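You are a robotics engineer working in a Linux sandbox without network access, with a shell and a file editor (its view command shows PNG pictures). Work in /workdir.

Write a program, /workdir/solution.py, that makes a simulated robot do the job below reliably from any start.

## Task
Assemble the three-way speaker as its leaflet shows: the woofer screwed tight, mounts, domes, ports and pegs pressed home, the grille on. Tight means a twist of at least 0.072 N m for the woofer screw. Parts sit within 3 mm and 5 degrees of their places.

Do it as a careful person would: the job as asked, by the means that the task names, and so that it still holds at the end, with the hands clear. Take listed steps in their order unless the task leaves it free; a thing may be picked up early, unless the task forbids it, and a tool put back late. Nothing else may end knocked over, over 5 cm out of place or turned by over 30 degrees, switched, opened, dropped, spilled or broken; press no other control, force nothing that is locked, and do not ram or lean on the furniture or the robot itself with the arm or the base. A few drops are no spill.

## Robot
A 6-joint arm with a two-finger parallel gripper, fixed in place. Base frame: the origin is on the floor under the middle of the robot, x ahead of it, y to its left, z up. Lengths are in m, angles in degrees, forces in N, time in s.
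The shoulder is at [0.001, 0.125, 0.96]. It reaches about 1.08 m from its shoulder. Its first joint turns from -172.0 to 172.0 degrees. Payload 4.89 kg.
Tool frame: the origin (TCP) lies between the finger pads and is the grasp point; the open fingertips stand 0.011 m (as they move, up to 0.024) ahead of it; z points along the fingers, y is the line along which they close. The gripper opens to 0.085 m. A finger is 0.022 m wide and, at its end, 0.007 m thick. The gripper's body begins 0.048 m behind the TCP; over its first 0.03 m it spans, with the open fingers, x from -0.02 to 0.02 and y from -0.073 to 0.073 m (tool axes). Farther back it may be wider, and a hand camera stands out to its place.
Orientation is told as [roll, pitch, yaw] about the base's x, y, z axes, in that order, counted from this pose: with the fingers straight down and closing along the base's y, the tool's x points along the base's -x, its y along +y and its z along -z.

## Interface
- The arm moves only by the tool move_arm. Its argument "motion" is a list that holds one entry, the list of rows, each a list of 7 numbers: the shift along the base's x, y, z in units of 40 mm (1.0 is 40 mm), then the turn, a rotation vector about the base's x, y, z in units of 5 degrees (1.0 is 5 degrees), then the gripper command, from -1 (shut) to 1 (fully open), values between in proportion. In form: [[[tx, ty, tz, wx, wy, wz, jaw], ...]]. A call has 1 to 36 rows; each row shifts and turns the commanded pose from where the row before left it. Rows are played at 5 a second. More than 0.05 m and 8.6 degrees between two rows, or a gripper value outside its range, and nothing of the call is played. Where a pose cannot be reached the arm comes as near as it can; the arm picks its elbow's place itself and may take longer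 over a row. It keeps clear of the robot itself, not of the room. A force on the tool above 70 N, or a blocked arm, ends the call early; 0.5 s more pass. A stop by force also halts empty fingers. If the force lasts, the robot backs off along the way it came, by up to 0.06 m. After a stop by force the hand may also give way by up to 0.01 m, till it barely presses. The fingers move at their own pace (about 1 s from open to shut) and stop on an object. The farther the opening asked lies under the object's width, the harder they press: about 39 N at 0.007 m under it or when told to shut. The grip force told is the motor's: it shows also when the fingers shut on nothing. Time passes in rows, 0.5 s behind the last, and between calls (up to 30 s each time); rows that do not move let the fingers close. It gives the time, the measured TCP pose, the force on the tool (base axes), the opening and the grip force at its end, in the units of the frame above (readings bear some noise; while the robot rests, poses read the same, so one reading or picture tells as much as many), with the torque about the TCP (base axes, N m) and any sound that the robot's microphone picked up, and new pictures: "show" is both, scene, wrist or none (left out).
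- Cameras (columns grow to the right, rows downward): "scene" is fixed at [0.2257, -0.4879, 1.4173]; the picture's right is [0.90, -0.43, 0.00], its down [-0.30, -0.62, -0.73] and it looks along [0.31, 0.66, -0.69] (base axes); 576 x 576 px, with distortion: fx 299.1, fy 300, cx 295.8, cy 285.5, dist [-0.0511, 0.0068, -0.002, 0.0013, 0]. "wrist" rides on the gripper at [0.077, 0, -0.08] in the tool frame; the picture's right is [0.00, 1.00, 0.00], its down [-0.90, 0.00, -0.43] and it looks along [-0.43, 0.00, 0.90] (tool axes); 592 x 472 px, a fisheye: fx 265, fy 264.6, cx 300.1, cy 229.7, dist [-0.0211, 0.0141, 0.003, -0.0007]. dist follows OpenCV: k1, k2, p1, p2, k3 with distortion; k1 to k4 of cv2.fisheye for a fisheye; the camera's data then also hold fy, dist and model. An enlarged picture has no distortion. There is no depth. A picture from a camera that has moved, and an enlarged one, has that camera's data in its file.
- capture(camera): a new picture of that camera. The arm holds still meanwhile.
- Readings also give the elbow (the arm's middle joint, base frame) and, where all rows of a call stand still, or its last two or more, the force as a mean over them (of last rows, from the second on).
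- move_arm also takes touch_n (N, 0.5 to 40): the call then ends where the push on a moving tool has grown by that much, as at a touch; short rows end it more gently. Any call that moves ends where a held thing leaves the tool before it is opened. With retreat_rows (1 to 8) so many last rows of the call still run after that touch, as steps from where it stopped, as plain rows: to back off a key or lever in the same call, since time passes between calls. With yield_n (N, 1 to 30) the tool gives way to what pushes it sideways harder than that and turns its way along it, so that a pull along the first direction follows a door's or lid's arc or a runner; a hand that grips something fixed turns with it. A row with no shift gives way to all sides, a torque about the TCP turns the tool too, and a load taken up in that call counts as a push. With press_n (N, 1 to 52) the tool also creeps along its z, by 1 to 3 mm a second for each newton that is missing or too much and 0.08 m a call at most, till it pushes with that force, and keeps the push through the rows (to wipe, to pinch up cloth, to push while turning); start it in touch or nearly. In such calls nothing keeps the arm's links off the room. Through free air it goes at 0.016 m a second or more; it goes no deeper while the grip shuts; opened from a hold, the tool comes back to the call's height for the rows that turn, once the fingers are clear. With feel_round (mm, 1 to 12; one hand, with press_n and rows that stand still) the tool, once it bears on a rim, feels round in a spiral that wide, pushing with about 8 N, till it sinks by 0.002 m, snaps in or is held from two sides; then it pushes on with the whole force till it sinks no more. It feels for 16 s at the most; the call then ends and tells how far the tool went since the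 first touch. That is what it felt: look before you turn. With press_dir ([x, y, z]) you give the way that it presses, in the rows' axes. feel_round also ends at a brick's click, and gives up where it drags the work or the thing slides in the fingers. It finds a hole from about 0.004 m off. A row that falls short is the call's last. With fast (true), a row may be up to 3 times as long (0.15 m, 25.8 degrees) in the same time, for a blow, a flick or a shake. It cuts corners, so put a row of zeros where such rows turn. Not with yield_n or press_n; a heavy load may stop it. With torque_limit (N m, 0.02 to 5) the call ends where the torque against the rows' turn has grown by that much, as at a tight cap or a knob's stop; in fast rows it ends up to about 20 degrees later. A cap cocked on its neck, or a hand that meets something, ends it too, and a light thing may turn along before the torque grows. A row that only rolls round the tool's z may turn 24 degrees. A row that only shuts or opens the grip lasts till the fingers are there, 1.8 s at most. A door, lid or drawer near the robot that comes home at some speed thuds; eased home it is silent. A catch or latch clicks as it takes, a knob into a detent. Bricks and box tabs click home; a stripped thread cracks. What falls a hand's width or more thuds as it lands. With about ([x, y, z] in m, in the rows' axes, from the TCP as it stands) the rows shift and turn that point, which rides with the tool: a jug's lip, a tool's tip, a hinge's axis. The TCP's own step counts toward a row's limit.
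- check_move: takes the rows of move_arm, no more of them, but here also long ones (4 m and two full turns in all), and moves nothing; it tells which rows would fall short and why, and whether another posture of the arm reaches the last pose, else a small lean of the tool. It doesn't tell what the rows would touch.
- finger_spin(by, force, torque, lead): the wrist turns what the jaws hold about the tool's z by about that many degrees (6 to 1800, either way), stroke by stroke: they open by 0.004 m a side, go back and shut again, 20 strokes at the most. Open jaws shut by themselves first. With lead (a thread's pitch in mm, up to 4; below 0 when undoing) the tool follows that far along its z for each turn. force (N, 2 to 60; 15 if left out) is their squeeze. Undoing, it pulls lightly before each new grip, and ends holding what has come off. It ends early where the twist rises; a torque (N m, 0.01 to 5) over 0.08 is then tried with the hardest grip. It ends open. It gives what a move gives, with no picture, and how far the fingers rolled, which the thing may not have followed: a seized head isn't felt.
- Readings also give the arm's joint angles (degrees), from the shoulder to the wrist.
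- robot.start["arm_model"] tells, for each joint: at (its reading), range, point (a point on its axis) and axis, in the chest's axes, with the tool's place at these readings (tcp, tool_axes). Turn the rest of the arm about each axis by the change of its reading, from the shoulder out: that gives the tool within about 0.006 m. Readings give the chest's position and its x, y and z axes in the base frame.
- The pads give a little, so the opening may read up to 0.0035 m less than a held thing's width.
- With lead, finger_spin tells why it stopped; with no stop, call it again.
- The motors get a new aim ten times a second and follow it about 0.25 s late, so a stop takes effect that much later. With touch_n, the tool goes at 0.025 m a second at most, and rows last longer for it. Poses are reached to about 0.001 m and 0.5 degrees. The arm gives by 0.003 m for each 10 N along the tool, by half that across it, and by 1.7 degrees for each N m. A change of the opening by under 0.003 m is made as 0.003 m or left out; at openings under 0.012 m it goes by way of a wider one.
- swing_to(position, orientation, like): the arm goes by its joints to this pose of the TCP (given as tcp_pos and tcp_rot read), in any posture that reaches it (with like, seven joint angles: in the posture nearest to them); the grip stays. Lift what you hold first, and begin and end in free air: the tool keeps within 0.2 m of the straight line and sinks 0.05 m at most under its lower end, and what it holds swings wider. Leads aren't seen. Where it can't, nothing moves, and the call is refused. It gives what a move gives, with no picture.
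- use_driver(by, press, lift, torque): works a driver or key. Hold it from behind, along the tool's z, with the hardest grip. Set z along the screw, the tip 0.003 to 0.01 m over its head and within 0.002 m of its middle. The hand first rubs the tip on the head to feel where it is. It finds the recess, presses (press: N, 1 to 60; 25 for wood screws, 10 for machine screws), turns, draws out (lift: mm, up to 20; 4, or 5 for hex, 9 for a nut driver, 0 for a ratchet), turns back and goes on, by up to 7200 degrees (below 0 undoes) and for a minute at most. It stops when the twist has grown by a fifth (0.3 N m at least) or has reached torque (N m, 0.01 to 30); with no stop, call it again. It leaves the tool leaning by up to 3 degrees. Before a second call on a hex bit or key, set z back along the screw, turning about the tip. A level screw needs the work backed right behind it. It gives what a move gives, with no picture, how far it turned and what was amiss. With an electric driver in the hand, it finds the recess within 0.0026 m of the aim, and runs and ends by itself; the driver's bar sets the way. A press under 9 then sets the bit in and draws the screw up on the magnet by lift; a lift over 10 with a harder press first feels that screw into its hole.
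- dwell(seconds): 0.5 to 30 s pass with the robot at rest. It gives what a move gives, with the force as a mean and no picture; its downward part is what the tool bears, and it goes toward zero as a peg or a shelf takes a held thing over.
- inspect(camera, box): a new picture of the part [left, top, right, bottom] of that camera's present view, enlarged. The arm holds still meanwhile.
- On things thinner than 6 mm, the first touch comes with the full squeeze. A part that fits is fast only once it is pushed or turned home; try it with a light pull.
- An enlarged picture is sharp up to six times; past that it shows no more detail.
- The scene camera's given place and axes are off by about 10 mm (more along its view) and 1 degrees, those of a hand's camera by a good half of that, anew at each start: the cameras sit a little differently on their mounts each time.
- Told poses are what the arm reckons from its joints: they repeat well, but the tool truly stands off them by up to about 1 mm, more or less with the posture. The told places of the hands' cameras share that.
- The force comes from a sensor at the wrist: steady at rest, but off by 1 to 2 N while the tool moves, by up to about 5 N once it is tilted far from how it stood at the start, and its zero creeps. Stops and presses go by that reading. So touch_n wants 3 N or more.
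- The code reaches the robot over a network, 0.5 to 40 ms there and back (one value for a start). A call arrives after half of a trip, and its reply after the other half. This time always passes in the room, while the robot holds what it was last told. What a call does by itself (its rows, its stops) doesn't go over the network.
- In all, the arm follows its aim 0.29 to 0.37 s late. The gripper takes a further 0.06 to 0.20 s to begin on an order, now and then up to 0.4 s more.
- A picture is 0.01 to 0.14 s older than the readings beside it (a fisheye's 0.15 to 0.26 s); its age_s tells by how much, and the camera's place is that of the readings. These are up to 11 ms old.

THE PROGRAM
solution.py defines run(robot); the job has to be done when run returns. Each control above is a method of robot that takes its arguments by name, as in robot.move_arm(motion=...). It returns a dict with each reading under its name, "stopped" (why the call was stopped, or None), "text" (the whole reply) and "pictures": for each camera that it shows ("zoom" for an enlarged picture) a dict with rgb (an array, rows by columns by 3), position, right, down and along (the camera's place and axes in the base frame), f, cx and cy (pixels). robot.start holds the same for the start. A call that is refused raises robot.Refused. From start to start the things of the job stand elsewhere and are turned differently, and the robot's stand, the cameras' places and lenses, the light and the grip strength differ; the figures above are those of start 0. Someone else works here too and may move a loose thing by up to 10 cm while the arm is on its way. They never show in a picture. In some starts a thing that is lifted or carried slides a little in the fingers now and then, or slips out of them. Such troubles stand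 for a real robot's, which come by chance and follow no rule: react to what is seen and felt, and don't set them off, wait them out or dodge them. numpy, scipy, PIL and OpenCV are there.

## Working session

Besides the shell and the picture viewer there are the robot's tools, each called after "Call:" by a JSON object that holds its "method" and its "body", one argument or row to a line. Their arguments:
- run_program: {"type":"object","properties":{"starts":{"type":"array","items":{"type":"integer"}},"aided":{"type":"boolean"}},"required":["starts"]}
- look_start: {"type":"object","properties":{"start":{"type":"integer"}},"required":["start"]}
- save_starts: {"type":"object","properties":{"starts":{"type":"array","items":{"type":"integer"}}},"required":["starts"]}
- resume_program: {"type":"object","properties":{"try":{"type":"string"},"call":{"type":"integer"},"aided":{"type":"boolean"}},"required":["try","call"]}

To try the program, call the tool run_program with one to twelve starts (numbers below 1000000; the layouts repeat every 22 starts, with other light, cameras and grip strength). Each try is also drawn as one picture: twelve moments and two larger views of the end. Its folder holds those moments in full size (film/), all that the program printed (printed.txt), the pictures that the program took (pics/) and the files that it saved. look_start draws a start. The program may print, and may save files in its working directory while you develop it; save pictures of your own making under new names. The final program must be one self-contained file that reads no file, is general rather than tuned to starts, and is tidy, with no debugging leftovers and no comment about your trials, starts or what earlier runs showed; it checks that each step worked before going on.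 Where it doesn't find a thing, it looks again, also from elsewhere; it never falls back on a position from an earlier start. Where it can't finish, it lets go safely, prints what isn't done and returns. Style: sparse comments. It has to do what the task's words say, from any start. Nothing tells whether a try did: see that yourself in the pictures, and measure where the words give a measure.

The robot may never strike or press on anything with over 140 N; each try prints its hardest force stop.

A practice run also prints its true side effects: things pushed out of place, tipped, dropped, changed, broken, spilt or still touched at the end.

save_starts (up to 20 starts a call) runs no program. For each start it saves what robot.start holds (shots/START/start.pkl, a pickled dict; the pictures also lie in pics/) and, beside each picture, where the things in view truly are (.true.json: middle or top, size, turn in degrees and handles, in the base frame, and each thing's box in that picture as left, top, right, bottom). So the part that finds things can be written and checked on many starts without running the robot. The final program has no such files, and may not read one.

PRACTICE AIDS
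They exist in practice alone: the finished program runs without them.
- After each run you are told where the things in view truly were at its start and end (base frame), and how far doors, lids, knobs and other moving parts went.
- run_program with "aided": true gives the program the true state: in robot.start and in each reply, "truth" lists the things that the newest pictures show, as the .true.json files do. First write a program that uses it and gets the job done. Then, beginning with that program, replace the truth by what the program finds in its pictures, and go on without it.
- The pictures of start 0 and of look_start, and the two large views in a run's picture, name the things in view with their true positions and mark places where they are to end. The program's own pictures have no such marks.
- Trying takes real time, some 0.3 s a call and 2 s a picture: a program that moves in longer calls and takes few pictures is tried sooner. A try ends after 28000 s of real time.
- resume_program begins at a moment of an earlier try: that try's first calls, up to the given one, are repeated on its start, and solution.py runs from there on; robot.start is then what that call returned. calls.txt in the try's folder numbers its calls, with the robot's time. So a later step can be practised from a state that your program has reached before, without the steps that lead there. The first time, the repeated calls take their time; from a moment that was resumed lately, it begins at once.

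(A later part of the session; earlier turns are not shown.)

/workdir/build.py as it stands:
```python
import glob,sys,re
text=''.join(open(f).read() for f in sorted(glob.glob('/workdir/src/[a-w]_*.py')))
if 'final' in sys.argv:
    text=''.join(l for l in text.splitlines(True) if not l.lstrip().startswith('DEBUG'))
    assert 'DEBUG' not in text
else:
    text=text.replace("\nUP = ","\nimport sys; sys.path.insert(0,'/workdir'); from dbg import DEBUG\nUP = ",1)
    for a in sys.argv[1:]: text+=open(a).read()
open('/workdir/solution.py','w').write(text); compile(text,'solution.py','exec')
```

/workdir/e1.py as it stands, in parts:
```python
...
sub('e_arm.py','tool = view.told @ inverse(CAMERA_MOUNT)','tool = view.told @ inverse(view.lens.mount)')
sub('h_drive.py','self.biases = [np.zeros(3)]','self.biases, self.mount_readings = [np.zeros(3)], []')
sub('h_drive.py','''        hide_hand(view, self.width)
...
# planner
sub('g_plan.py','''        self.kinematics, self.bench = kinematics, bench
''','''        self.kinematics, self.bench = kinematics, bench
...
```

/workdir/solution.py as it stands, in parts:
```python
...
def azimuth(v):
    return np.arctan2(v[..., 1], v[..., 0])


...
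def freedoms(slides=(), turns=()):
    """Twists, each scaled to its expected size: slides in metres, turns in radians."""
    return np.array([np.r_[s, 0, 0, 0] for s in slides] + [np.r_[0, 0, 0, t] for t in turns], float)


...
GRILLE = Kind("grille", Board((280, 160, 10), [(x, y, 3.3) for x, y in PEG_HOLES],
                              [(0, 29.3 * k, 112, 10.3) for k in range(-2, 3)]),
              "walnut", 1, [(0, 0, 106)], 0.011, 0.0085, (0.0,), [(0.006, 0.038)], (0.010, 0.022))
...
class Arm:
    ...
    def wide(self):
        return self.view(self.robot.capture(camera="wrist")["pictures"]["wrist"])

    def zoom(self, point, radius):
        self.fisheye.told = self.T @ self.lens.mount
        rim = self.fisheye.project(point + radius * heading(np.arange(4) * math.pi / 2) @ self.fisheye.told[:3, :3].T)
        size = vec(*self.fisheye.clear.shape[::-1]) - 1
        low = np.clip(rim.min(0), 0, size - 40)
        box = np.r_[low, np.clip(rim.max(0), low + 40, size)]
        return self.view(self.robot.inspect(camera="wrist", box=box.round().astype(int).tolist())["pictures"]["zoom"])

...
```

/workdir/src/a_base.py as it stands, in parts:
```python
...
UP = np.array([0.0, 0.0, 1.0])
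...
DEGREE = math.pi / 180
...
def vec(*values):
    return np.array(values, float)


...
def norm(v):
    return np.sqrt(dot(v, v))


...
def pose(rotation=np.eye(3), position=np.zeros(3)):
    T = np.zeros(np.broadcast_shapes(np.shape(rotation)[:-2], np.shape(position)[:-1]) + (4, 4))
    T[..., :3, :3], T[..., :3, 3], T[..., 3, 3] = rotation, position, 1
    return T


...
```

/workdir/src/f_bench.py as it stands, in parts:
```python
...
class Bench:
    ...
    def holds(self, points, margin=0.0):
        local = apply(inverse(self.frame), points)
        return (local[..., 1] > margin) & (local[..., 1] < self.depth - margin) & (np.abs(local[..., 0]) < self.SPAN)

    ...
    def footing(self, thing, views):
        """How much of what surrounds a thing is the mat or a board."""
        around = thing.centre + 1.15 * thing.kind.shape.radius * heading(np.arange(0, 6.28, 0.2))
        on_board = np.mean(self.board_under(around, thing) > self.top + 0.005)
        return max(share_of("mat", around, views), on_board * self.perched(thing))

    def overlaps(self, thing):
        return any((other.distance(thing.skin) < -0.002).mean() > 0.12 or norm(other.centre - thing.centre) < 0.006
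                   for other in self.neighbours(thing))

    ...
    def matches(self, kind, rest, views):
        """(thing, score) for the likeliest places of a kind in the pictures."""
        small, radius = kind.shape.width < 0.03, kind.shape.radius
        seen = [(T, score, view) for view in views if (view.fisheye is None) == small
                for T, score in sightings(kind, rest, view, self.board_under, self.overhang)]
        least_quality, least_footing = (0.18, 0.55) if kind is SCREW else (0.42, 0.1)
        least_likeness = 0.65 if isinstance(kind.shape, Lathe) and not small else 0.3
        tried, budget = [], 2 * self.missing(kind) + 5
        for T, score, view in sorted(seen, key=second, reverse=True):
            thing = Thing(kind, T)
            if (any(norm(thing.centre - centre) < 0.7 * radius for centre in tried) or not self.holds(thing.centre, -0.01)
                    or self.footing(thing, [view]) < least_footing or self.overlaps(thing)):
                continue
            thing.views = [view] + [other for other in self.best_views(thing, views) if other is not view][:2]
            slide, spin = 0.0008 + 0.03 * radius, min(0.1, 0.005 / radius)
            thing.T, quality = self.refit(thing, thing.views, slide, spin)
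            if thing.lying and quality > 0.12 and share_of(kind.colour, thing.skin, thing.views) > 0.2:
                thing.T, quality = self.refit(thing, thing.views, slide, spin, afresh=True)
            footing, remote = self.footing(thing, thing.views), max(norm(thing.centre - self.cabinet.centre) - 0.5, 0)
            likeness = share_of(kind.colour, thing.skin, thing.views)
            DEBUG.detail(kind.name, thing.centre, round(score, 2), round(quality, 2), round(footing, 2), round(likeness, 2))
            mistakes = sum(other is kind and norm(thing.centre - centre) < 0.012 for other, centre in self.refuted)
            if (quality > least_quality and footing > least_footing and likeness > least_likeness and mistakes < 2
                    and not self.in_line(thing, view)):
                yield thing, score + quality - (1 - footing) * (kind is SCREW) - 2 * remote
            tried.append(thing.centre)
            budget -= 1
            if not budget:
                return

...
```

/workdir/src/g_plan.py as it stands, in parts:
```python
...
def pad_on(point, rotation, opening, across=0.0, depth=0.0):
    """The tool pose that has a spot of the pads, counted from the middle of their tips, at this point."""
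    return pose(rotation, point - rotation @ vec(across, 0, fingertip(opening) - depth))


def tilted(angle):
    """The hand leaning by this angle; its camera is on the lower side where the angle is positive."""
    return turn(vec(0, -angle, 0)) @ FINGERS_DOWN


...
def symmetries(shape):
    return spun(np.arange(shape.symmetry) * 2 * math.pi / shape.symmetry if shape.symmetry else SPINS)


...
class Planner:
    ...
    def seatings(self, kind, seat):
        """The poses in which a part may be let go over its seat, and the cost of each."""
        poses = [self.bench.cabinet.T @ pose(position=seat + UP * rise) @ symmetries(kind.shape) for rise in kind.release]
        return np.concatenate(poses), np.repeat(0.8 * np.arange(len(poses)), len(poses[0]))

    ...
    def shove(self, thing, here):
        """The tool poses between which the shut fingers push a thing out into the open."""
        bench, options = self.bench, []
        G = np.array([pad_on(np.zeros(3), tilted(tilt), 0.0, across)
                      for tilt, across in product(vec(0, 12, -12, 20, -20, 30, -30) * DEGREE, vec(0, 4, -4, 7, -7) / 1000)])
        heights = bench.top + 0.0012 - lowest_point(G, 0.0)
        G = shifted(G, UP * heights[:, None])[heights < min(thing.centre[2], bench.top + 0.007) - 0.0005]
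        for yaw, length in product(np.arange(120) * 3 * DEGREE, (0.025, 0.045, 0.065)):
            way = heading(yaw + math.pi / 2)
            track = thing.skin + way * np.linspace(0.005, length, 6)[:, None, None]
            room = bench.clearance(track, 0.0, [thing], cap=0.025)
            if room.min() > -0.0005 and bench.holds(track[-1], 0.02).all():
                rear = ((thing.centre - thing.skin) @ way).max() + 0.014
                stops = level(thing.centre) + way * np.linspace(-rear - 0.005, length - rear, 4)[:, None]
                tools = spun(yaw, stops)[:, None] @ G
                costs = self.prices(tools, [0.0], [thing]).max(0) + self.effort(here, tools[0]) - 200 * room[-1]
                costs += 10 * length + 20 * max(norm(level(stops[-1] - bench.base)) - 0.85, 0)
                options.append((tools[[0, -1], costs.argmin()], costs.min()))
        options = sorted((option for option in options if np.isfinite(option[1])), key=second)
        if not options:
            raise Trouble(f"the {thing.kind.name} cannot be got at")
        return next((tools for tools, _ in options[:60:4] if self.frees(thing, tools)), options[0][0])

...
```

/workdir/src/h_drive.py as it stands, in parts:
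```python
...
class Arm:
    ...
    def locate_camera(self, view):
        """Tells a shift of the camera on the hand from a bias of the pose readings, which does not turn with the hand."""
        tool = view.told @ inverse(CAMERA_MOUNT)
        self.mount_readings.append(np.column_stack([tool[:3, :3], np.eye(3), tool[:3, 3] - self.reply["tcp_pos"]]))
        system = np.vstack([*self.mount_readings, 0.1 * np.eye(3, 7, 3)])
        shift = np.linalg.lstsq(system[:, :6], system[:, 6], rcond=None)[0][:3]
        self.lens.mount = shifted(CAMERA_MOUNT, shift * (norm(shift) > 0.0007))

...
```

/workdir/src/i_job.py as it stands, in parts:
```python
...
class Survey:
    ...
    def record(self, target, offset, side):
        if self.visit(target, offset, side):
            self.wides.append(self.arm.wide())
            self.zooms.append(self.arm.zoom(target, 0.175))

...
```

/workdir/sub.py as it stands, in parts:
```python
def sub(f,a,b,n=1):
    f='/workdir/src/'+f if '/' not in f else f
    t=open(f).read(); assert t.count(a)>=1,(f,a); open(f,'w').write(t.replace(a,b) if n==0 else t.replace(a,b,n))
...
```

```bash
cd /workdir && sed -n 1560,1880p solution.py
```

```text
    def poses(self, first, last, step, rise):
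        turns = turn(np.outer(np.linspace(first, last, math.ceil(abs(last - first) / step) + 1), -UP))
        return shifted(swivelled(self.start, turns, self.foot), UP * rise)

    def stroke(self, angle, torque, step=STEP):
        """Takes a new grip and turns, drawn down by the thread; tells whether the screw withstood that torque."""
        arm, rise = self.arm, self.CLEARANCE + self.LEAD * angle / (2 * math.pi)
        back, forth = self.poses(self.angle, 0, self.STEP, rise), self.poses(0, angle, step, rise)
        arm.opening = self.OPENING
        arm.move([arm.aim, *back], fast=True)
        arm.settle(forth[0], UP, 0.00026)
        arm.opening = 0.0
        stop = arm.move(forth @ inverse(forth[0]) @ arm.aim, torque_limit=torque, fast=True)
        turned = -azimuth((arm.T[:3, :3] @ self.start[:3, :3].T)[:, 0])
        self.angle = max((turned + 0.1) % (2 * math.pi) - 0.1, 0.0)
        arm.aim = arm.aim if stop else shifted(forth[-1], -UP * self.LEAD * angle / (2 * math.pi))
        return "torque" in str(stop) and self.gripping and arm.T[2, 3] > self.start[2, 3] + 0.0001

    @property
    def gripping(self):
        return abs(self.arm.width - SCREW.shape.width) < 0.002

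    def tighten(self, sweep):
        """Runs the screw in and turns it hard; tells whether it then stands the twist that counts as tight."""
        short, slowly = min(sweep, 36 * DEGREE), 4 * DEGREE
        for _ in range(math.ceil(8 * 2 * math.pi / sweep)):
            if not self.stroke(sweep, 0.07) and self.gripping:
                continue
            if self.stroke(short, 0.08, slowly):
                self.stroke(short, 0.115, slowly)
                if self.stroke(short, 0.08, slowly):
                    return True
            if not self.gripping:
                break
        return False


# ---------------------------------------------------------------- looking over the bench

class Survey:
    """The first look round, from above everything that can stand on the bench."""
    HEADROOM = 0.285
    # The camera's place (outward, leftward, above the cabinet) and the side of the hand that it is turned to.
    STATIONS = [(-0.06, 0, 0.34, -40), (-0.08, -0.17, 0.32, -100), (-0.1, 0, 0.42, 180), (-0.22, 0, 0.32, 180),
                (-0.08, 0.17, 0.32, 100), (-0.06, 0, 0.34, 40)]

    def __init__(self, arm):
        self.arm, self.base = arm, arm.kinematics.base
        self.ceiling, self.wides, self.zooms = max(arm.T[2, 3], 1.05), [], []

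    def visit(self, target, offset, side):
        arm, inward = self.arm, unit(level(self.base - target))
        for back in np.arange(0, 0.4, 0.02):
            eye = target + offset + back * inward
            tool = pose(axes(target - eye, heading(side - math.pi / 2)), eye) @ inverse(CAMERA_MOUNT)
            start, tool = (shifted(T, UP * max(self.ceiling - lowest_point(T, MAX_OPENING), 0)) for T in (arm.T, tool))
            if arm.kinematics.solve(tool)[1]:
                arm.glide(arm.kinematics.path([arm.T, start, tool]))
                return True
        return False

    def record(self, target, offset, side):
        if self.visit(target, offset, side):
            self.wides.append(self.arm.wide())
            self.zooms.append(self.arm.zoom(target, 0.175))

    def spot_cabinet(self, view):
        self.arm.lens.tint = mat_tint([{"rgb": view.rgb}])
        for guess, quality in cabinet_poses(view)[:3]:
            if quality > 0.4:
                zoom = self.arm.zoom(apply(guess, UP * CABINET.shape.height), 0.2)
                T, quality = max((fit(CABINET.shape, guess @ spun(half_turn), [zoom], on_plane(0.004, 0.02, 0.008))
                                  for half_turn in (0, math.pi)), key=second)
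                if quality > 0.65:
                    return T
        return None

    def find_cabinet(self):
        T, ahead = self.spot_cabinet(self.arm.wide()), azimuth(self.arm.T[:3, 3] - self.base)
        for bearing in ahead + vec(0, 30, -30, 60, -60, 15, -15, 90, -90) * DEGREE:
            way = heading(bearing)
            if T is None and self.visit(self.base + 0.8 * way - 0.2 * UP, 0.5 * UP - 0.28 * way, bearing + math.pi):
                T = self.spot_cabinet(self.arm.wide())
        if T is None:
            raise Trouble("the cabinet was not found")
        return T

    def run(self):
        T = self.find_cabinet()
        self.ceiling = T[2, 3] + self.HEADROOM
        top = apply(T, UP * CABINET.shape.height)
        ahead = azimuth(top - self.base)
        for out, left, up, side in self.STATIONS:
            self.record(top, turn(UP * ahead) @ vec(out, left, up), ahead + side * DEGREE)
        self.arm.lens.tint = mat_tint([{"rgb": view.rgb} for view in self.wides])
        T = calibrate(self.zooms + self.wides, CABINET.shape, T, 0.012)
        bench = Bench(Thing(CABINET, T), self.base, self.wides)
        for tile in bench.tiles():
            way, far = unit(level(tile - self.base)), norm(level(tile - self.base)) > 0.8
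            self.record(tile, UP * 0.43 if far else UP * 0.41 - 0.06 * way, azimuth(way) + (35 if far else 180) * DEGREE)
        views = self.zooms + self.wides
        bench = Bench(Thing(CABINET, calibrate(views, CABINET.shape, T, 0.003)), self.base, self.wides)
        bench.detect([GRILLE, *BLOCKS], views)
        bench.detect(PARTS, views)
        bench.carve(views)
        return bench, views


# ---------------------------------------------------------------- the job

class Job:
    TRIES = 12

    def __init__(self, robot):
        self.arm = Arm(robot)
        self.bench = self.planner = None
        self.held = self.grasp = self.G = None
        self.last_seen, self.cabinet_checked = [], False

    # Getting about and looking

    def cargo(self):
        """The things to leave out of clearance checks, and the points of what is held in the tool's frame."""
        if not self.held:
            return (), None
        skin = self.held.kind.shape.skin
        return [self.held], apply(inverse(self.G), skin[::len(skin) // 300 + 1])

    def travel(self, B, opening=None):
        arm = self.arm
        opening = arm.opening if opening is None else opening
        arm.grip(min(opening, arm.opening))
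        upright = self.G[2, :3] if self.held and self.held.kind.shape.symmetry else None
        arm.glide(self.planner.route(arm.T, B, round(arm.width, 3), *self.cargo(), upright))
        arm.grip(opening)

    def face(self, target, distance, opening=None, unlike=None):
        """Brings the camera to where it has a clear view of the target."""
        width = round(self.arm.width, 3) if opening is None else opening
        self.travel(self.planner.viewpoint(target, distance, self.arm.T, width, *self.cargo(), unlike), opening)

    def survey(self):
        self.bench, views = Survey(self.arm).run()
        self.planner = Planner(self.arm.kinematics, self.bench)
        self.gauge_height(views)

    def gauge_height(self, views):
        """Touches the cabinet's top, and brings the camera into agreement with the fingertips."""
        arm, bench, opening = self.arm, self.bench, 0.02
        spots = apply(bench.cabinet.T, [(0.015, y, CABINET.shape.height) for y in (0.056, -0.056)])
        tool = self.planner.bearing(spun(SPINS, spots[:, None]).reshape(-1, 4, 4), opening, arm.T)
        self.travel(shifted(tool, UP * 0.05), opening)
        views = [*views, arm.wide(), arm.zoom(bench.cabinet.centre + UP * 0.038, 0.13)]
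        left = arm.lower(shifted(tool, -UP * 0.009), 4, gently=(0.014, 0.0))
        height = lowest_point(arm.T, opening) - CABINET.shape.height
        arm.shift(UP * 0.05)
        if not left or abs(height - bench.top) > 0.007:
            raise Trouble("the cabinet's top was not felt where it was seen")
        T = calibrate(views, CABINET.shape, bench.cabinet.T, 0.003, height)
        for thing in bench.things:
            thing.T, thing.views = shifted(thing.T, UP * (height - bench.top)), []
        bench.cabinet.T, bench.top = T, height

    def look_over(self, place, distance):
        """Pictures of a patch of the bench."""
        target = level(place) + UP * (self.bench.board_under(place[None])[0] + 0.01)
        for distance in (distance, distance + 0.1):
            with suppress(Trouble):
                self.face(target, distance, MAX_OPENING)
                break
        return [self.arm.zoom(target, 0.15), self.arm.wide()]

    def look_for(self, kind, places):
        """Looks at one place after the other until a missing part of this kind shows."""
        bench, missing = self.bench, self.bench.missing(kind)
        for place in places if missing else ():
            views = self.look_over(place, 0.4 if kind is GRILLE else 0.3)
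            for rest in range(len(kind.rests)):
                bench.detect([kind], views, rest)
                if bench.missing(kind) < missing:
                    bench.unclutter(bench.loose(kind))
                    return True
        return False

    def review(self, place):
        """Finds the loose parts round a place anew if they have been moved."""
        bench, views = self.bench, self.look_over(place, 0.33)
        for thing in [thing for kind in PARTS for thing in bench.loose(kind)]:
            shown = bench.best_views(thing, views, 1)
            if shown and norm(thing.centre - place) < 0.14 + thing.kind.shape.radius:
                if bench.refit(thing, shown, 0.0015, 0.02)[1] < (0.18 if thing.kind is SCREW else 0.35):
                    bench.things.remove(thing)
        bench.detect(PARTS, views)

    def search(self, kind):
        """Looks for a lost part where it was last seen, and over the whole bench if no other is at hand."""
        bench, places, self.last_seen = self.bench, self.last_seen, []
        self.look_for(kind, places)
        tiles = sorted(bench.tiles(), key=lambda tile: norm(tile - [bench.cabinet.centre, *places][-1]))
        if not bench.loose(kind) and not self.look_for(kind, [*tiles, bench.cabinet.centre]):
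            bench.refuted.clear()
            raise Trouble(f"no loose {kind.name} was found", tries=4)

    def forget(self, thing):
        self.bench.things.remove(thing)
        self.last_seen.append(thing.centre)

    def examine(self, thing, earlier=()):
        """Corrects the pose of a loose thing from where the camera is."""
        radius = thing.kind.shape.radius
        views = [self.arm.wide() if thing.kind is GRILLE else self.arm.zoom(thing.centre, 1.5 * radius + 0.012), *earlier]
        T, quality = self.bench.refit(thing, views, 0.002, min(0.08, 0.004 / radius), afresh=True)
        for other, score in self.bench.upended(thing, views) if quality < 0.6 else ():
            if score > max(quality + 0.15, 0.6):
                T, quality = other, score
        if quality < (0.42 if thing.kind is not SCREW else 0.24 if thing.lying else 0.55):
            self.bench.refuted.append((thing.kind, thing.centre))
            self.forget(thing)
            raise Trouble(f"the {thing.kind.name} is not where it was")
        thing.T = T

    def register(self, views):
        """Corrects the cabinet's pose from close pictures of it and of the woofer in it."""
        bench, before = self.bench, self.bench.cabinet.T
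        woofers = [woofer for woofer in bench.seated(WOOFER) if bench.seated(SCREW) or self.held]
        group = Group([(thing.kind.shape, inverse(before) @ thing.T) for thing in [bench.cabinet, *woofers]])
        covers = [thing for thing in bench.things if thing.seat is not None or thing is self.held]
        for slide in (0.001, 0.004):
            T, quality = fit(group, before, views, on_plane(slide, 5 * slide, 0.0007), covers)
            if quality > 0.55:
                bench.move_cabinet(T)
                return
        if not self.cabinet_checked and (quality < 0.35 or gap(T, before)[0] > 0.0015):
            self.refind_cabinet()
            self.cabinet_checked = gap(bench.cabinet.T, before)[0] < 0.0015
            raise Trouble("the cabinet was not made out")

    def refind_cabinet(self):
        bench = self.bench
        self.arm.shift(UP * 0.04)
        self.face(bench.cabinet.centre + UP * 0.04, 0.34)
        view, before, fits = self.arm.wide(), bench.cabinet.T, []
        seen = sorted(sightings(CABINET, 0, view, lambda spots: np.full(spots.shape[:-1], bench.top)), key=second)
        for T in [before] + [T @ spun(half_turn) for T, _ in seen[-3:] for half_turn in (0, math.pi)]:
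            bench.move_cabinet(T)
            covers = [thing for thing in bench.things if thing.seat is not None or thing is self.held]
            fits.append(fit(CABINET.shape, T, [view], on_plane(0.008, 0.05, 0.001), covers))
        T, quality = max(fits, key=second)
        bench.move_cabinet(T if quality > 0.5 else before)

    def regauge(self, views):
        """Finds how the held thing sits in the fingers."""
        thing, tool = self.held, self.arm.T
        shape, closing = thing.kind.shape, tool[:3, 1]
        thing.T = tool @ inverse(self.G)
        ray, grip = unit(thing.centre - views[0].eye), apply(thing.T, UP * thing.kind.grips[0][0])
        across = unit(np.cross(closing, ray))
        fits = []
        for doubt, (slide, swing) in enumerate(((0.001, 0.008), (0.0015, 0.05), (0.004, 0.22))):
            depth = slide * (0.15 if thing.kind is SCREW else 1)
            twists = freedoms([across * slide, ray * depth, closing * 0.0004], [closing * swing, across * 0.02, ray * 0.02])
            T, quality = fit(shape, thing.T, views, twists, self.bench.neighbours(thing), grip)
            fits.append((T, quality - 0.06 * doubt))
            if quality > 0.75:
                break
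        T, quality = max(fits, key=second)
        if quality < (0.25 if thing.kind is SCREW else 0.4):
            self.park()
            raise Trouble(f"the {thing.kind.name} was not made out in the fingers")
        thing.T, self.G = T, inverse(T) @ tool

    def study(self, kind, seat):
        """Close pictures of a seat, which correct the poses of the cabinet and of what is held."""
        mouth = apply(self.bench.cabinet.T, seat + UP * kind.travel)
        views = [self.arm.wide() if kind is GRILLE else self.arm.zoom(mouth + UP * 0.01, 0.1)]
        if kind.shape.width < 0.02:
            views.insert(0, self.arm.zoom(mouth + UP * (0.008 + kind.shape.height / 3), 0.025 + kind.shape.height / 2))
        if self.held:
            self.regauge(views)
        self.register(views)
        return views

    def sight(self, thing):
        """Looks at a part in its hole; gives how far it stands above its seat, or None if it is not there."""
        kind, bench = thing.kind, self.bench
        views = self.study(kind, thing.seat)
        cabinet, play = bench.cabinet.T, 0.06 if kind is PEG else np.clip(0.001 / kind.shape.radius, 0.02, 0.03)
        mouth = apply(cabinet, thing.seat + UP * kind.travel)
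        twists = on_plane(0.0005, 0.01, 0.003, np.eye(3)[:2] * play)
        upright = cabinet @ pose(axes(UP, cabinet[:3, :3].T @ thing.T[:3, 0]), thing.seat)
        T, quality = thing.T, 0.0
        for guess in [thing.T] + [shifted(upright, UP * rise) for rise in np.arange(0, kind.travel - 0.001, 0.004)]:
            if quality < 0.68:
                T, quality = max((T, quality), fit(kind.shape, guess, views, twists, bench.neighbours(thing), mouth),
                                 key=second)
        rise, astray = (T - upright)[2, 3], norm(apply(inverse(T), mouth)[:2])
        highest = kind.travel - (0.0025 if kind is PEG else 0.0005)
        if quality < (0.3 if kind is SCREW else 0.42) or astray > 0.0025 or not -0.003 < rise < highest:
            return None
        thing.T = T
        return rise

    def confirm(self, thing):
        rise = self.sight(thing)
        if rise is None:
            self.face(thing.centre + UP * thing.kind.shape.height / 2, 0.12 + thing.kind.shape.radius, unlike=self.eye)
            rise = self.sight(thing)
        if rise is None:
            self.forget(thing)
            raise Trouble(f"the {thing.kind.name} is not in its place")
        return rise

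    @property
    def eye(self):
        return (self.arm.T @ self.arm.lens.mount)[:3, 3]

    # Taking and putting down

    def pick(self, thing, seat, patience):
        """Takes a thing for this seat; gives the pose in which to put it down on the way, if any."""
        arm, earlier = self.arm, []
```

```bash
cd /workdir && sed -n 1880,2150p solution.py
```

```text
        arm, earlier = self.arm, []
        if self.bench.perched(thing):
            self.face(thing.centre, 0.2, unlike=thing.centre + UP)
            earlier = [arm.zoom(thing.centre, 0.05)]
            self.examine(thing)
        for _ in range(3):
            plan, direct = self.planner.course(thing, seat, arm.T, patience)
            if not plan:
                self.dislodge(thing)
                raise Trouble(f"the {thing.kind.name} could not be taken where it was")
            (grasp, _, thing.T), before = plan[0], plan[0][2]
            self.grasp = grasp
            self.travel(shifted(before @ grasp.G, HOVER * way_out(before @ grasp.G)), grasp.opening)
            self.examine(thing, earlier)
            shift, angle = gap(before, thing.T)
            if shift < 0.004 and angle < 0.12:
                break
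        else:
            raise Trouble(f"the {thing.kind.name} does not lie still")
        tool = thing.T @ grasp.G
        way, air = way_out(tool), lowest_point(tool, grasp.opening) - self.bench.top
        to_bench = thing.kind is SCREW and air < 0.001
        left = arm.lower(shifted(tool, -UP * 0.0015 * to_bench), 4, way)
        if left > 0.0035:
            arm.shift(way * 0.03)
            self.review(thing.centre)
            raise Trouble(f"the fingers met something over the {thing.kind.name}")
        miss = tool[:3, :3].T @ (arm.T[:3, 3] - tool[:3, 3] if not (to_bench and left) else
                                 level(arm.T[:3, 3] - tool[:3, 3]) - UP * air)
        arm.grip(0.0)
        if not direct and 0.003 < arm.width < grasp.width - 0.0036:
            grasp = Grasp(grasp.G, arm.width, grasp.opening, 0)
        if abs(arm.width - grasp.width) > 0.0036:
            arm.grip(grasp.opening)
            arm.shift(way * HOVER)
            raise Trouble(f"the {thing.kind.name} was not gripped")
        self.held, self.grasp, self.G = thing, grasp, grasp.G @ pose(position=miss * (1, 0, 1))
        arm.shift(way * HOVER)
        return None if direct else plan[2]

    def dislodge(self, thing):
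        """Looks closer at a thing that the fingers cannot get at, and pushes it clear if that is still so."""
        arm, eye = self.arm, None
        for _ in range(2):
            self.face(thing.centre, 0.2, unlike=eye)
            self.examine(thing)
            self.bench.trim(arm.zoom(thing.centre, 0.1))
            eye = self.eye
        if not self.planner.picks(thing, arm.T, awkward=True):
            start, end = self.planner.shove(thing, arm.T)
            self.travel(shifted(start, UP * HOVER), 0.0)
            if not arm.lower(start, 4):
                arm.move(straight(start, end, 0.004), touch_n=6)
            arm.shift(UP * HOVER)
            thing.T = shifted(thing.T, (end - start)[:3, 3])
            self.forget(thing)

    def release(self, rise):
        arm, thing = self.arm, self.held
        thing.T, self.held = arm.T @ inverse(self.G), None
        arm.grip(self.grasp.opening)
        arm.shift(way_out(arm.T) * rise)

    def put_down(self, T):
        thing, tool = self.held, T @ self.G
        self.travel(shifted(tool, way_out(tool) * 0.03))
        self.arm.lower(shifted(tool, -UP * 0.002), 4, way_out(tool))
        self.release(0.05)
        thing.T = shifted(T, UP * (self.bench.top + 0.0005 - apply(T, thing.kind.shape.skin)[:, 2].min()))

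    def park(self):
        thing = self.held
        plan = self.planner.relay(thing, [(Grasp(self.G, self.grasp.width, self.grasp.opening, 0), 0, thing.T)])
        plan = plan or self.planner.relay(thing, [(self.grasp, 0, thing.T)])
        if not plan:
            raise Trouble(f"there is no place to put the {thing.kind.name} down")
        self.put_down(plan[2])

    def fetch(self, kind, seat):
        """Takes a part so that it can be put into its seat, by way of a better place where need be."""
        self.search(kind)
        thing = self.choose(kind, seat)
        for patience in (0.6, 2.0, 9.0):
            target = self.pick(thing, seat, patience)
            if target is None:
                return
            self.put_down(target)
        raise Trouble(f"the {kind.name} cannot be brought to its place")

    def choose(self, kind, seat):
        """The loose part that is easiest to bring to this seat; those that may roll go first."""
        def rank(thing):
            plan = self.planner.direct(thing, seat, self.arm.T)
            cost = plan[1] if plan else 20 if self.planner.picks(thing, self.arm.T) else 40
            return cost - 200 * (thing.centre[2] - self.bench.top)

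        loose = self.bench.loose(kind)
        return min(loose, key=rank) if len(loose) > 1 else loose[0]

    # Fitting

    def insert(self, seat):
        """Puts the held part into its hole and lets go."""
        arm, bench, thing = self.arm, self.bench, self.held
        kind = thing.kind
        plan = self.planner.transfer(thing, [(self.grasp, 0, thing.T)], *self.planner.seatings(kind, seat))
        if not plan:
            self.park()
            raise Trouble(f"the {kind.name} has to be taken anew")
        goal = inverse(bench.cabinet.T) @ plan[2]
        mouth = seat[2] + kind.travel - goal[2, 3]
        if kind is SCREW:
            holes = apply(inverse(bench.cabinet.T) @ bench.seated(WOOFER)[0].T, Woofer.HOLES)
            goal = shifted(goal, 0.6 * level(min(holes - seat, key=norm)))

        def tool(rise):
            return shifted(bench.cabinet.T @ goal, UP * rise) @ self.G

        def depth():
            return mouth - (arm.T - tool(0))[2, 3]

        for feeling_radius in (3, 4, 5):
            self.travel(tool(mouth + 0.018))
            self.study(kind, seat)
            shift, angle = gap(self.G, self.grasp.G)
            if angle > 0.15 or shift > 0.006:
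                self.grasp = Grasp(self.G, self.grasp.width, self.grasp.opening, 0)
                raise Trouble(f"the {kind.name} slid in the fingers")
            if kind is WOOFER and arm.lower(tool(0.003), 6) == 0:
                self.study(kind, seat)
            beyond = 0.004 if kind is PEG else 0.001 if kind.release == (0.0,) else 0.0
            arm.lower(tool(-beyond), 6, gently=(mouth + beyond + 0.003, mouth - 0.008))
            deep_enough = depth() > (kind.entry if kind is PEG else mouth - 0.0015)
            doubt = 0.0 if deep_enough or arm.feel(6 if kind is SCREW else 10, feeling_radius) else 0.005
            if depth() > kind.entry + doubt:
                if kind is PEG:
                    arm.lower(shifted(arm.aim, -UP * 0.014), 12, gently=(0.014, 0.0))
                self.release(0.025 + kind.shape.height / 3)
                thing.seat = seat
                return thing
            arm.shift(UP * (depth() + 0.016))
        self.park()
        raise Trouble(f"the {kind.name} does not go into its hole")

    def press(self, thing):
        """Presses a part home with the fingertips; a peg's pin is gripped first, which sets the peg upright."""
        arm, bench, kind = self.arm, self.bench, thing.kind
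        height, opening = kind.straddle
        for force in (15, 30) if kind is GRILLE else (36, 48):
            local = inverse(bench.cabinet.T) @ thing.T
            rise, lean = max(local[2, 3] - thing.seat[2], 0), level(local[:3, 2]) * (kind is PEG)
            frames = bench.cabinet.T @ pose(position=thing.seat + UP * height) @ symmetries(kind.shape)
            askew = 60 * np.abs(symmetries(kind.shape)[:, :3, 0] @ lean)
            goal = inverse(bench.cabinet.T) @ self.planner.bearing(frames, opening, arm.T, [thing], askew)
            self.travel(shifted(bench.cabinet.T @ goal, UP * (rise + kind.shape.height - height + 0.012)), opening)
            self.study(kind, thing.seat)
            arm.lower(shifted(bench.cabinet.T @ goal, UP * (rise + 0.003 * (kind is PEG))), 6, gently=(0.003, 0.0))
            arm.grip(0.0 if kind is PEG else opening)
            snapped = arm.push(force)
            arm.grip(opening)
            arm.shift(UP * 0.035)
            if snapped:
                thing.T = shifted(thing.T, -UP * rise)
                return
            rise = self.confirm(thing)
            if rise < 0.0014 and kind is GRILLE:
                return
        if rise > (0.0024 if kind is GRILLE else 0.0014):
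            raise Trouble(f"the {kind.name} does not go home")

    def tighten(self, screw):
        arm, bench, opening = self.arm, self.bench, Ratchet.OPENING
        foot = apply(bench.cabinet.T, screw.seat + UP * SCREW.travel)
        start, sweep = self.planner.stroke(screw, foot, opening)
        self.travel(shifted(start, UP * 0.025), opening)
        self.confirm(screw)
        moved = apply(bench.cabinet.T, screw.seat + UP * SCREW.travel) - foot
        start, foot = shifted(start, moved), foot + moved
        self.travel(shifted(start, UP * 0.025), opening)
        tight = 0 < arm.lower(shifted(start, -UP * 0.005), 4, gently=(0.008, 0.0)) < 0.007
        tight = tight and Ratchet(arm, shifted(start, UP * (arm.T - start)[2, 3]), foot).tighten(sweep)
        arm.grip(opening)
        arm.shift(UP * 0.025)
        screw.T = bench.cabinet.T @ pose(position=screw.seat + UP * (0 if tight else 0.002))
        if self.confirm(screw) > 0.001 or not tight:
            raise Trouble("the screw is not tight")

    def align_woofer(self, woofer):
        """Makes sure that the screws can pass through the woofer's frame into their holes."""
        holes = apply(inverse(self.bench.cabinet.T) @ woofer.T, Woofer.HOLES)[:, :2]
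        worst = max(norm(holes - vec(*hole) / 1000).min() for hole in SCREW_HOLES)
        if worst > 0.0009:
            woofer.seat = None
            raise Trouble("the woofer's holes are not over the cabinet's")

    # The steps

    def recover(self):
        arm = self.arm
        if self.grasp:
            self.planner.spurned.append(self.grasp)
        if self.held and abs(arm.width - self.grasp.width) > min(0.004, self.grasp.width / 2):
            self.held.T = arm.T @ inverse(self.G)
            self.forget(self.held)
            self.held = None
            arm.grip(self.grasp.opening)

    def persist(self, step, *arguments):
        tries = self.TRIES
        while tries > 0:
            try:
                return step(*arguments)
            except Trouble as trouble:
                tries -= trouble.tries
                print(f"{trouble}; trying again" if tries > 0 else trouble)
                self.recover()
        raise Trouble("giving up")

    def place(self, kind, seat):
        """Sees to it that a part stands in this seat's hole; gives that part."""
        thing = next((thing for thing in self.bench.seated(kind) if thing.seat is seat), None)
        if not thing:
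            if not self.held:
                self.fetch(kind, seat)
            thing = self.insert(seat)
            thing.T = self.bench.cabinet.T @ pose(position=seat + UP * (0.0045 if kind is SCREW else 0.002)) @ pose(
                axes(UP, self.bench.cabinet.T[:3, :3].T @ thing.T[:3, 0]))
            self.confirm(thing)
            if kind is WOOFER:
                self.align_woofer(thing)
        return thing

    def steps(self):
        """(what it achieves, action, kind, seat) in the leaflet's order."""
        def screw_down(kind, seat):
            self.tighten(self.place(kind, seat))

        def press_home(kind, seat):
            self.press(self.place(kind, seat))

        stages = [("seated", self.place, WOOFER), ("set in", self.place, SCREW), ("tight", screw_down, SCREW)]
        stages += [("home", press_home, kind) for kind in (*MOUNTS, *DOMES, PORT, PEG, GRILLE)]
        seats = {kind: list(np.array(kind.seats) / 1000) for kind in PARTS}
        return [(f"{kind.name}{f' {k + 1}' if kind.count > 1 else ''} {state}", action, kind, seat)
                for state, action, kind in stages for k, seat in enumerate(seats[kind])]

    def withdraw(self):
        if self.held:
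            self.park()
        if self.planner:
            self.face(self.bench.cabinet.centre, 0.4)

    def work(self, steps):
        try:
            if not self.bench:
                self.persist(self.survey)
            while steps:
                self.cabinet_checked, self.grasp, self.planner.spurned = False, None, []
                self.persist(*steps[0][1:])
                steps.pop(0)
            print("The speaker is assembled.")
        except (Trouble, self.arm.robot.Refused):
            print("Not done:", ", ".join(step[0] for step in steps))
        with suppress(Trouble, self.arm.robot.Refused):
            self.withdraw()


def run(robot):
    job = Job(robot)
    job.work(job.steps())
```

```bash
cd /workdir && cat sub.py && python3 - <<'EOF'
from sub import *
sub('f_bench.py', '''            if (any(norm(thing.centre - centre) < 0.7 * radius for centre in tried) or not self.holds(thing.centre, -0.01)
                    or self.footing(thing, [view]) < least_footing or self.overlaps(thing)):''',
'''            if (any(norm(thing.centre - centre) < 0.7 * radius for centre in tried)
                    or not self.holds(thing.centre, -0.01) or self.footing(thing, [view]) < least_footing
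                    or self.overlaps(thing)):''')
sub('g_plan.py', '''        poses = [self.bench.cabinet.T @ pose(position=seat + UP * rise) @ symmetries(kind.shape) for rise in kind.release]
''','''        cabinet = self.bench.cabinet.T
        poses = [cabinet @ pose(position=seat + UP * rise) @ symmetries(kind.shape) for rise in kind.release]
''')
sub('g_plan.py', '''        G = np.array([pad_on(np.zeros(3), tilted(tilt), 0.0, across)
                      for tilt, across in product(vec(0, 12, -12, 20, -20, 30, -30) * DEGREE, vec(0, 4, -4, 7, -7) / 1000)])
''','''        G = np.array([pad_on(np.zeros(3), tilted(tilt * DEGREE), 0.0, across / 1000)
                      for tilt, across in product((0, 12, -12, 20, -20, 30, -30), (0, 4, -4, 7, -7))])
''')
sub('h_drive.py','''"""Tells a shift of the camera on the hand from a bias of the pose readings, which does not turn with the hand."""''',
 '''"""Tells a shift of the camera on the hand from a bias of the pose readings, which does not turn with it."""''')
EOF
grep -n "azimuth(way) + (35 if far" src/*.py; grep -n "views = \[self.arm.wide() if thing.kind is GRILLE" src/*.py; grep -n "twists = freedoms(\[across \* slide" src/*.py
```

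```text
def sub(f,a,b,n=1):
    f='/workdir/src/'+f if '/' not in f else f
    t=open(f).read(); assert t.count(a)>=1,(f,a); open(f,'w').write(t.replace(a,b) if n==0 else t.replace(a,b,n))
def between(f,a,b,new):
    f='/workdir/src/'+f if '/' not in f else f
    t=open(f).read(); i=t.index(a); j=t.index(b,i+1) if b else len(t); open(f,'w').write(t[:i]+new+t[j:])
src/i_job.py:65:            self.record(tile, UP * 0.43 if far else UP * 0.41 - 0.06 * way, azimuth(way) + (35 if far else 180) * DEGREE)
src/i_job.py:179:        views = [self.arm.wide() if thing.kind is GRILLE else self.arm.zoom(thing.centre, 1.5 * radius + 0.012), *earlier]
src/i_job.py:231:            twists = freedoms([across * slide, ray * depth, closing * 0.0004], [closing * swing, across * 0.02, ray * 0.02])
```

```bash
cd /workdir && python3 - <<'EOF'
from sub import *
sub('i_job.py','''            self.record(tile, UP * 0.43 if far else UP * 0.41 - 0.06 * way, azimuth(way) + (35 if far else 180) * DEGREE)
''','''            offset, side = (UP * 0.43, 35) if far else (UP * 0.41 - 0.06 * way, 180)
            self.record(tile, offset, azimuth(way) + side * DEGREE)
''')
sub('i_job.py','''        views = [self.arm.wide() if thing.kind is GRILLE else self.arm.zoom(thing.centre, 1.5 * radius + 0.012), *earlier]
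''','''        view = self.arm.wide() if thing.kind is GRILLE else self.arm.zoom(thing.centre, 1.5 * radius + 0.012)
        views = [view, *earlier]
''')
sub('i_job.py','''            twists = freedoms([across * slide, ray * depth, closing * 0.0004], [closing * swing, across * 0.02, ray * 0.02])
''','''            twists = freedoms([across * slide, ray * depth, closing * 0.0004],
                              [closing * swing, across * 0.02, ray * 0.02])
''')
EOF
python3 build.py final && awk 'length>120{print FILENAME": "FNR": "length}' solution.py; python3 -m pyflakes solution.py 2>&1 | head; grep -n "DEBUG" src/*.py | wc -l; grep -n -B2 -A1 "DEBUG" src/*.py | grep -v "^--" | cut -c1-170 | head -120
```

```text
python3.13: No module named pyflakes
26
src/f_bench.py-316-            footing, remote = self.footing(thing, thing.views), max(norm(thing.centre - self.cabinet.centre) - 0.5, 0)
src/f_bench.py-317-            likeness = share_of(kind.colour, thing.skin, thing.views)
src/f_bench.py:318:            DEBUG.detail(kind.name, thing.centre, round(score, 2), round(quality, 2), round(footing, 2), round(likeness, 2))
src/f_bench.py-319-            mistakes = sum(other is kind and norm(thing.centre - centre) < 0.012 for other, centre in self.refuted)
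src/h_drive.py-30-        self.T = view.told @ inverse(self.lens.mount)
src/h_drive.py-31-        self.biases.append(self.T[:3, 3] - self.reply["tcp_pos"])
src/h_drive.py:32:        DEBUG.keep(picture, self)
src/h_drive.py-33-        return view
src/h_drive.py-60-            rows = np.column_stack([np.diff(chain[:, :3, 3], axis=0) / 0.04, turns / (5 * DEGREE), jaws])
src/h_drive.py-61-            self.read(self.robot.move_arm(motion=[rows.round(5).tolist()], **guards))
src/h_drive.py:62:            DEBUG.move(self, chain, guards)
src/h_drive.py-63-            # Rows go on from the arm's own aim, about which its true pose scatters; a stop resets that aim.
src/h_drive.py-104-        """Feels round, so many mm wide, for the hole on whose rim the held part bears; tells whether it sank in."""
src/h_drive.py-105-        stop = self.move([self.aim] * 5, press_n=force, press_dir=[0, 0, -1], feel_round=radius)
src/h_drive.py:106:        DEBUG("feel", self.reply["text"].replace("\n", " ")[:400])
src/h_drive.py-107-        return "sank" in str(stop) or "snap" in str(self.reply.get("heard"))
src/h_drive.py-110-        """Presses straight down; tells whether something snapped home."""
src/h_drive.py-111-        self.move([self.aim] * 7, press_n=force, press_dir=[0, 0, -1])
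src/h_drive.py:112:        DEBUG("push", self.reply.get("heard"), self.width, self.reply["ft_force"])
src/h_drive.py-113-        return "snap" in str(self.reply.get("heard"))
src/h_drive.py-143-        self.angle = max((turned + 0.1) % (2 * math.pi) - 0.1, 0.0)
src/h_drive.py-144-        arm.aim = arm.aim if stop else shifted(forth[-1], -UP * self.LEAD * angle / (2 * math.pi))
src/h_drive.py:145:        DEBUG("stroke", round(self.angle / DEGREE), "of", round(angle / DEGREE), torque, stop and stop[:40], arm.width, "clear", (arm.T[2, 3] - self.st
src/h_drive.py-146-        return "torque" in str(stop) and self.gripping and arm.T[2, 3] > self.start[2, 3] + 0.0001
src/i_job.py-109-        self.bench, views = Survey(self.arm).run()
src/i_job.py-110-        self.planner = Planner(self.arm.kinematics, self.bench)
src/i_job.py:111:        DEBUG("survey", [(t.kind.name, t.centre) for t in self.bench.things], self.arm.lens.correction[:3, 3])
src/i_job.py-112-        self.gauge_height(views)
src/i_job.py-125-            raise Trouble("the cabinet's top was not felt where it was seen")
src/i_job.py-126-        T = calibrate(views, CABINET.shape, bench.cabinet.T, 0.003, height)
src/i_job.py:127:        DEBUG("height", height - bench.top, arm.lens.correction[:3, 3] * 1000, rotvec_of(arm.lens.correction[:3, :3]) / DEGREE, arm.lens.gain, arm.lens.m
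src/i_job.py-128-        for thing in bench.things:
src/i_job.py-158-            if shown and norm(thing.centre - place) < 0.14 + thing.kind.shape.radius:
src/i_job.py-159-                if bench.refit(thing, shown, 0.0015, 0.02)[1] < (0.18 if thing.kind is SCREW else 0.35):
src/i_job.py:160:                    DEBUG("review: gone", thing.kind.name, thing.centre)
src/i_job.py-161-                    bench.things.remove(thing)
src/i_job.py-184-            if score > max(quality + 0.15, 0.6):
src/i_job.py-185-                T, quality = other, score
src/i_job.py:186:        DEBUG.fit("examine", thing, T, quality, views)
src/i_job.py-187-        if quality < (0.42 if thing.kind is not SCREW else 0.24 if thing.lying else 0.55):
src/i_job.py-199-        for slide in (0.001, 0.004):
src/i_job.py-200-            T, quality = fit(group, before, views, on_plane(slide, 5 * slide, 0.0007), covers)
src/i_job.py:201:            DEBUG.fit("register", bench.cabinet, T, quality, views, shape=group)
src/i_job.py-202-            if quality > 0.55:
src/i_job.py-234-                              [closing * swing, across * 0.02, ray * 0.02])
src/i_job.py-235-            T, quality = fit(shape, thing.T, views, twists, self.bench.neighbours(thing), grip)
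src/i_job.py:236:            DEBUG.fit("regauge", thing, T, quality, views)
src/i_job.py-237-            fits.append((T, quality - 0.06 * doubt))
src/i_job.py-269-                                 key=second)
src/i_job.py-270-        rise, astray = (T - upright)[2, 3], norm(apply(inverse(T), mouth)[:2])
src/i_job.py:271:        DEBUG.fit("sight", thing, T, quality, views, "rise", round(rise * 1000, 2), "astray", round(astray * 1000, 2), "tilt", (inverse(cabinet) @ T)[:2,
src/i_job.py-272-        highest = kind.travel - (0.0025 if kind is PEG else 0.0005)
src/i_job.py-304-                self.dislodge(thing)
src/i_job.py-305-                raise Trouble(f"the {thing.kind.name} could not be taken where it was")
src/i_job.py:306:            DEBUG("plan", thing.kind.name, "direct", direct, DEBUG.plan(plan))
src/i_job.py-307-            (grasp, _, thing.T), before = plan[0], plan[0][2]
src/i_job.py-325-                                 level(arm.T[:3, 3] - tool[:3, 3]) - UP * air)
src/i_job.py-326-        arm.grip(0.0)
src/i_job.py:327:        DEBUG("grip", thing.kind.name, "width", arm.width, "miss", miss * 1000, "left", left * 1000, "air", air * 1000)
src/i_job.py-328-        if not direct and 0.003 < arm.width < grasp.width - 0.0036:
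src/i_job.py-428-            beyond = 0.004 if kind is PEG else 0.001 if kind.release == (0.0,) else 0.0
src/i_job.py-429-            arm.lower(tool(-beyond), 6, gently=(mouth + beyond + 0.003, mouth - 0.008))
src/i_job.py:430:            DEBUG("insert", kind.name, "depth", depth() * 1000, "of", mouth * 1000, "off", (arm.T - tool(0))[:3, 3] * 1000, arm.reply["ft_force"])
src/i_job.py-431-            deep_enough = depth() > (kind.entry if kind is PEG else mouth - 0.0015)
src/i_job.py-432-            doubt = 0.0 if deep_enough or arm.feel(6 if kind is SCREW else 10, feeling_radius) else 0.005
src/i_job.py:433:            DEBUG("felt", depth() * 1000, "off", (arm.T - tool(0))[:3, 3] * 1000, gap(arm.T, tool(0))[1] / DEGREE, doubt) if not deep_enough else None
src/i_job.py-434-            if depth() > kind.entry + doubt:
src/i_job.py-435-                if kind is PEG:
src/i_job.py-436-                    arm.lower(shifted(arm.aim, -UP * 0.014), 12, gently=(0.014, 0.0))
src/i_job.py:437:                    DEBUG("driven", depth() * 1000, arm.reply["ft_force"], arm.reply.get("heard"))
src/i_job.py-438-                self.release(0.025 + kind.shape.height / 3)
src/i_job.py-462-            if snapped:
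src/i_job.py-463-                thing.T = shifted(thing.T, -UP * rise)
src/i_job.py:464:                DEBUG.later_look(self, thing)
src/i_job.py-465-                return
src/i_job.py-476-        self.travel(shifted(start, UP * 0.025), opening)
src/i_job.py-477-        self.confirm(screw)
src/i_job.py:478:        DEBUG("tighten: sweep", sweep / DEGREE, "lean", angle_between(start[:3, 2], -UP) / DEGREE)
src/i_job.py-479-        moved = apply(bench.cabinet.T, screw.seat + UP * SCREW.travel) - foot
src/i_job.py-481-        self.travel(shifted(start, UP * 0.025), opening)
src/i_job.py-482-        tight = 0 < arm.lower(shifted(start, -UP * 0.005), 4, gently=(0.008, 0.0)) < 0.007
src/i_job.py:483:        DEBUG("floor", (arm.T - start)[:3, 3] * 1000, arm.reply["ft_force"])
src/i_job.py-484-        tight = tight and Ratchet(arm, shifted(start, UP * (arm.T - start)[2, 3]), foot).tighten(sweep)
src/i_job.py-493-        holes = apply(inverse(self.bench.cabinet.T) @ woofer.T, Woofer.HOLES)[:, :2]
src/i_job.py-494-        worst = max(norm(holes - vec(*hole) / 1000).min() for hole in SCREW_HOLES)
src/i_job.py:495:        DEBUG("woofer holes", worst * 1000)
src/i_job.py-496-        if worst > 0.0009:
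src/i_job.py-518-                tries -= trouble.tries
src/i_job.py-519-                print(f"{trouble}; trying again" if tries > 0 else trouble)
src/i_job.py:520:                DEBUG("TROUBLE", trouble)
src/i_job.py-521-                self.recover()
src/i_job.py-561-                self.persist(self.survey)
src/i_job.py-562-            while steps:
src/i_job.py:563:                DEBUG("=====", steps[0][0])
src/i_job.py-564-                self.cabinet_checked, self.grasp, self.planner.spurned = False, None, []
src/i_job.py-565-                self.persist(*steps[0][1:])
src/i_job.py-566-                steps.pop(0)
src/i_job.py:567:                DEBUG.checkpoint(self, steps)
src/i_job.py-568-            print("The speaker is assembled.")
src/i_job.py-575-def run(robot):
src/i_job.py-576-    job = Job(robot)
src/i_job.py:577:    DEBUG.begin(job)
src/i_job.py-578-    job.work(job.steps())
```

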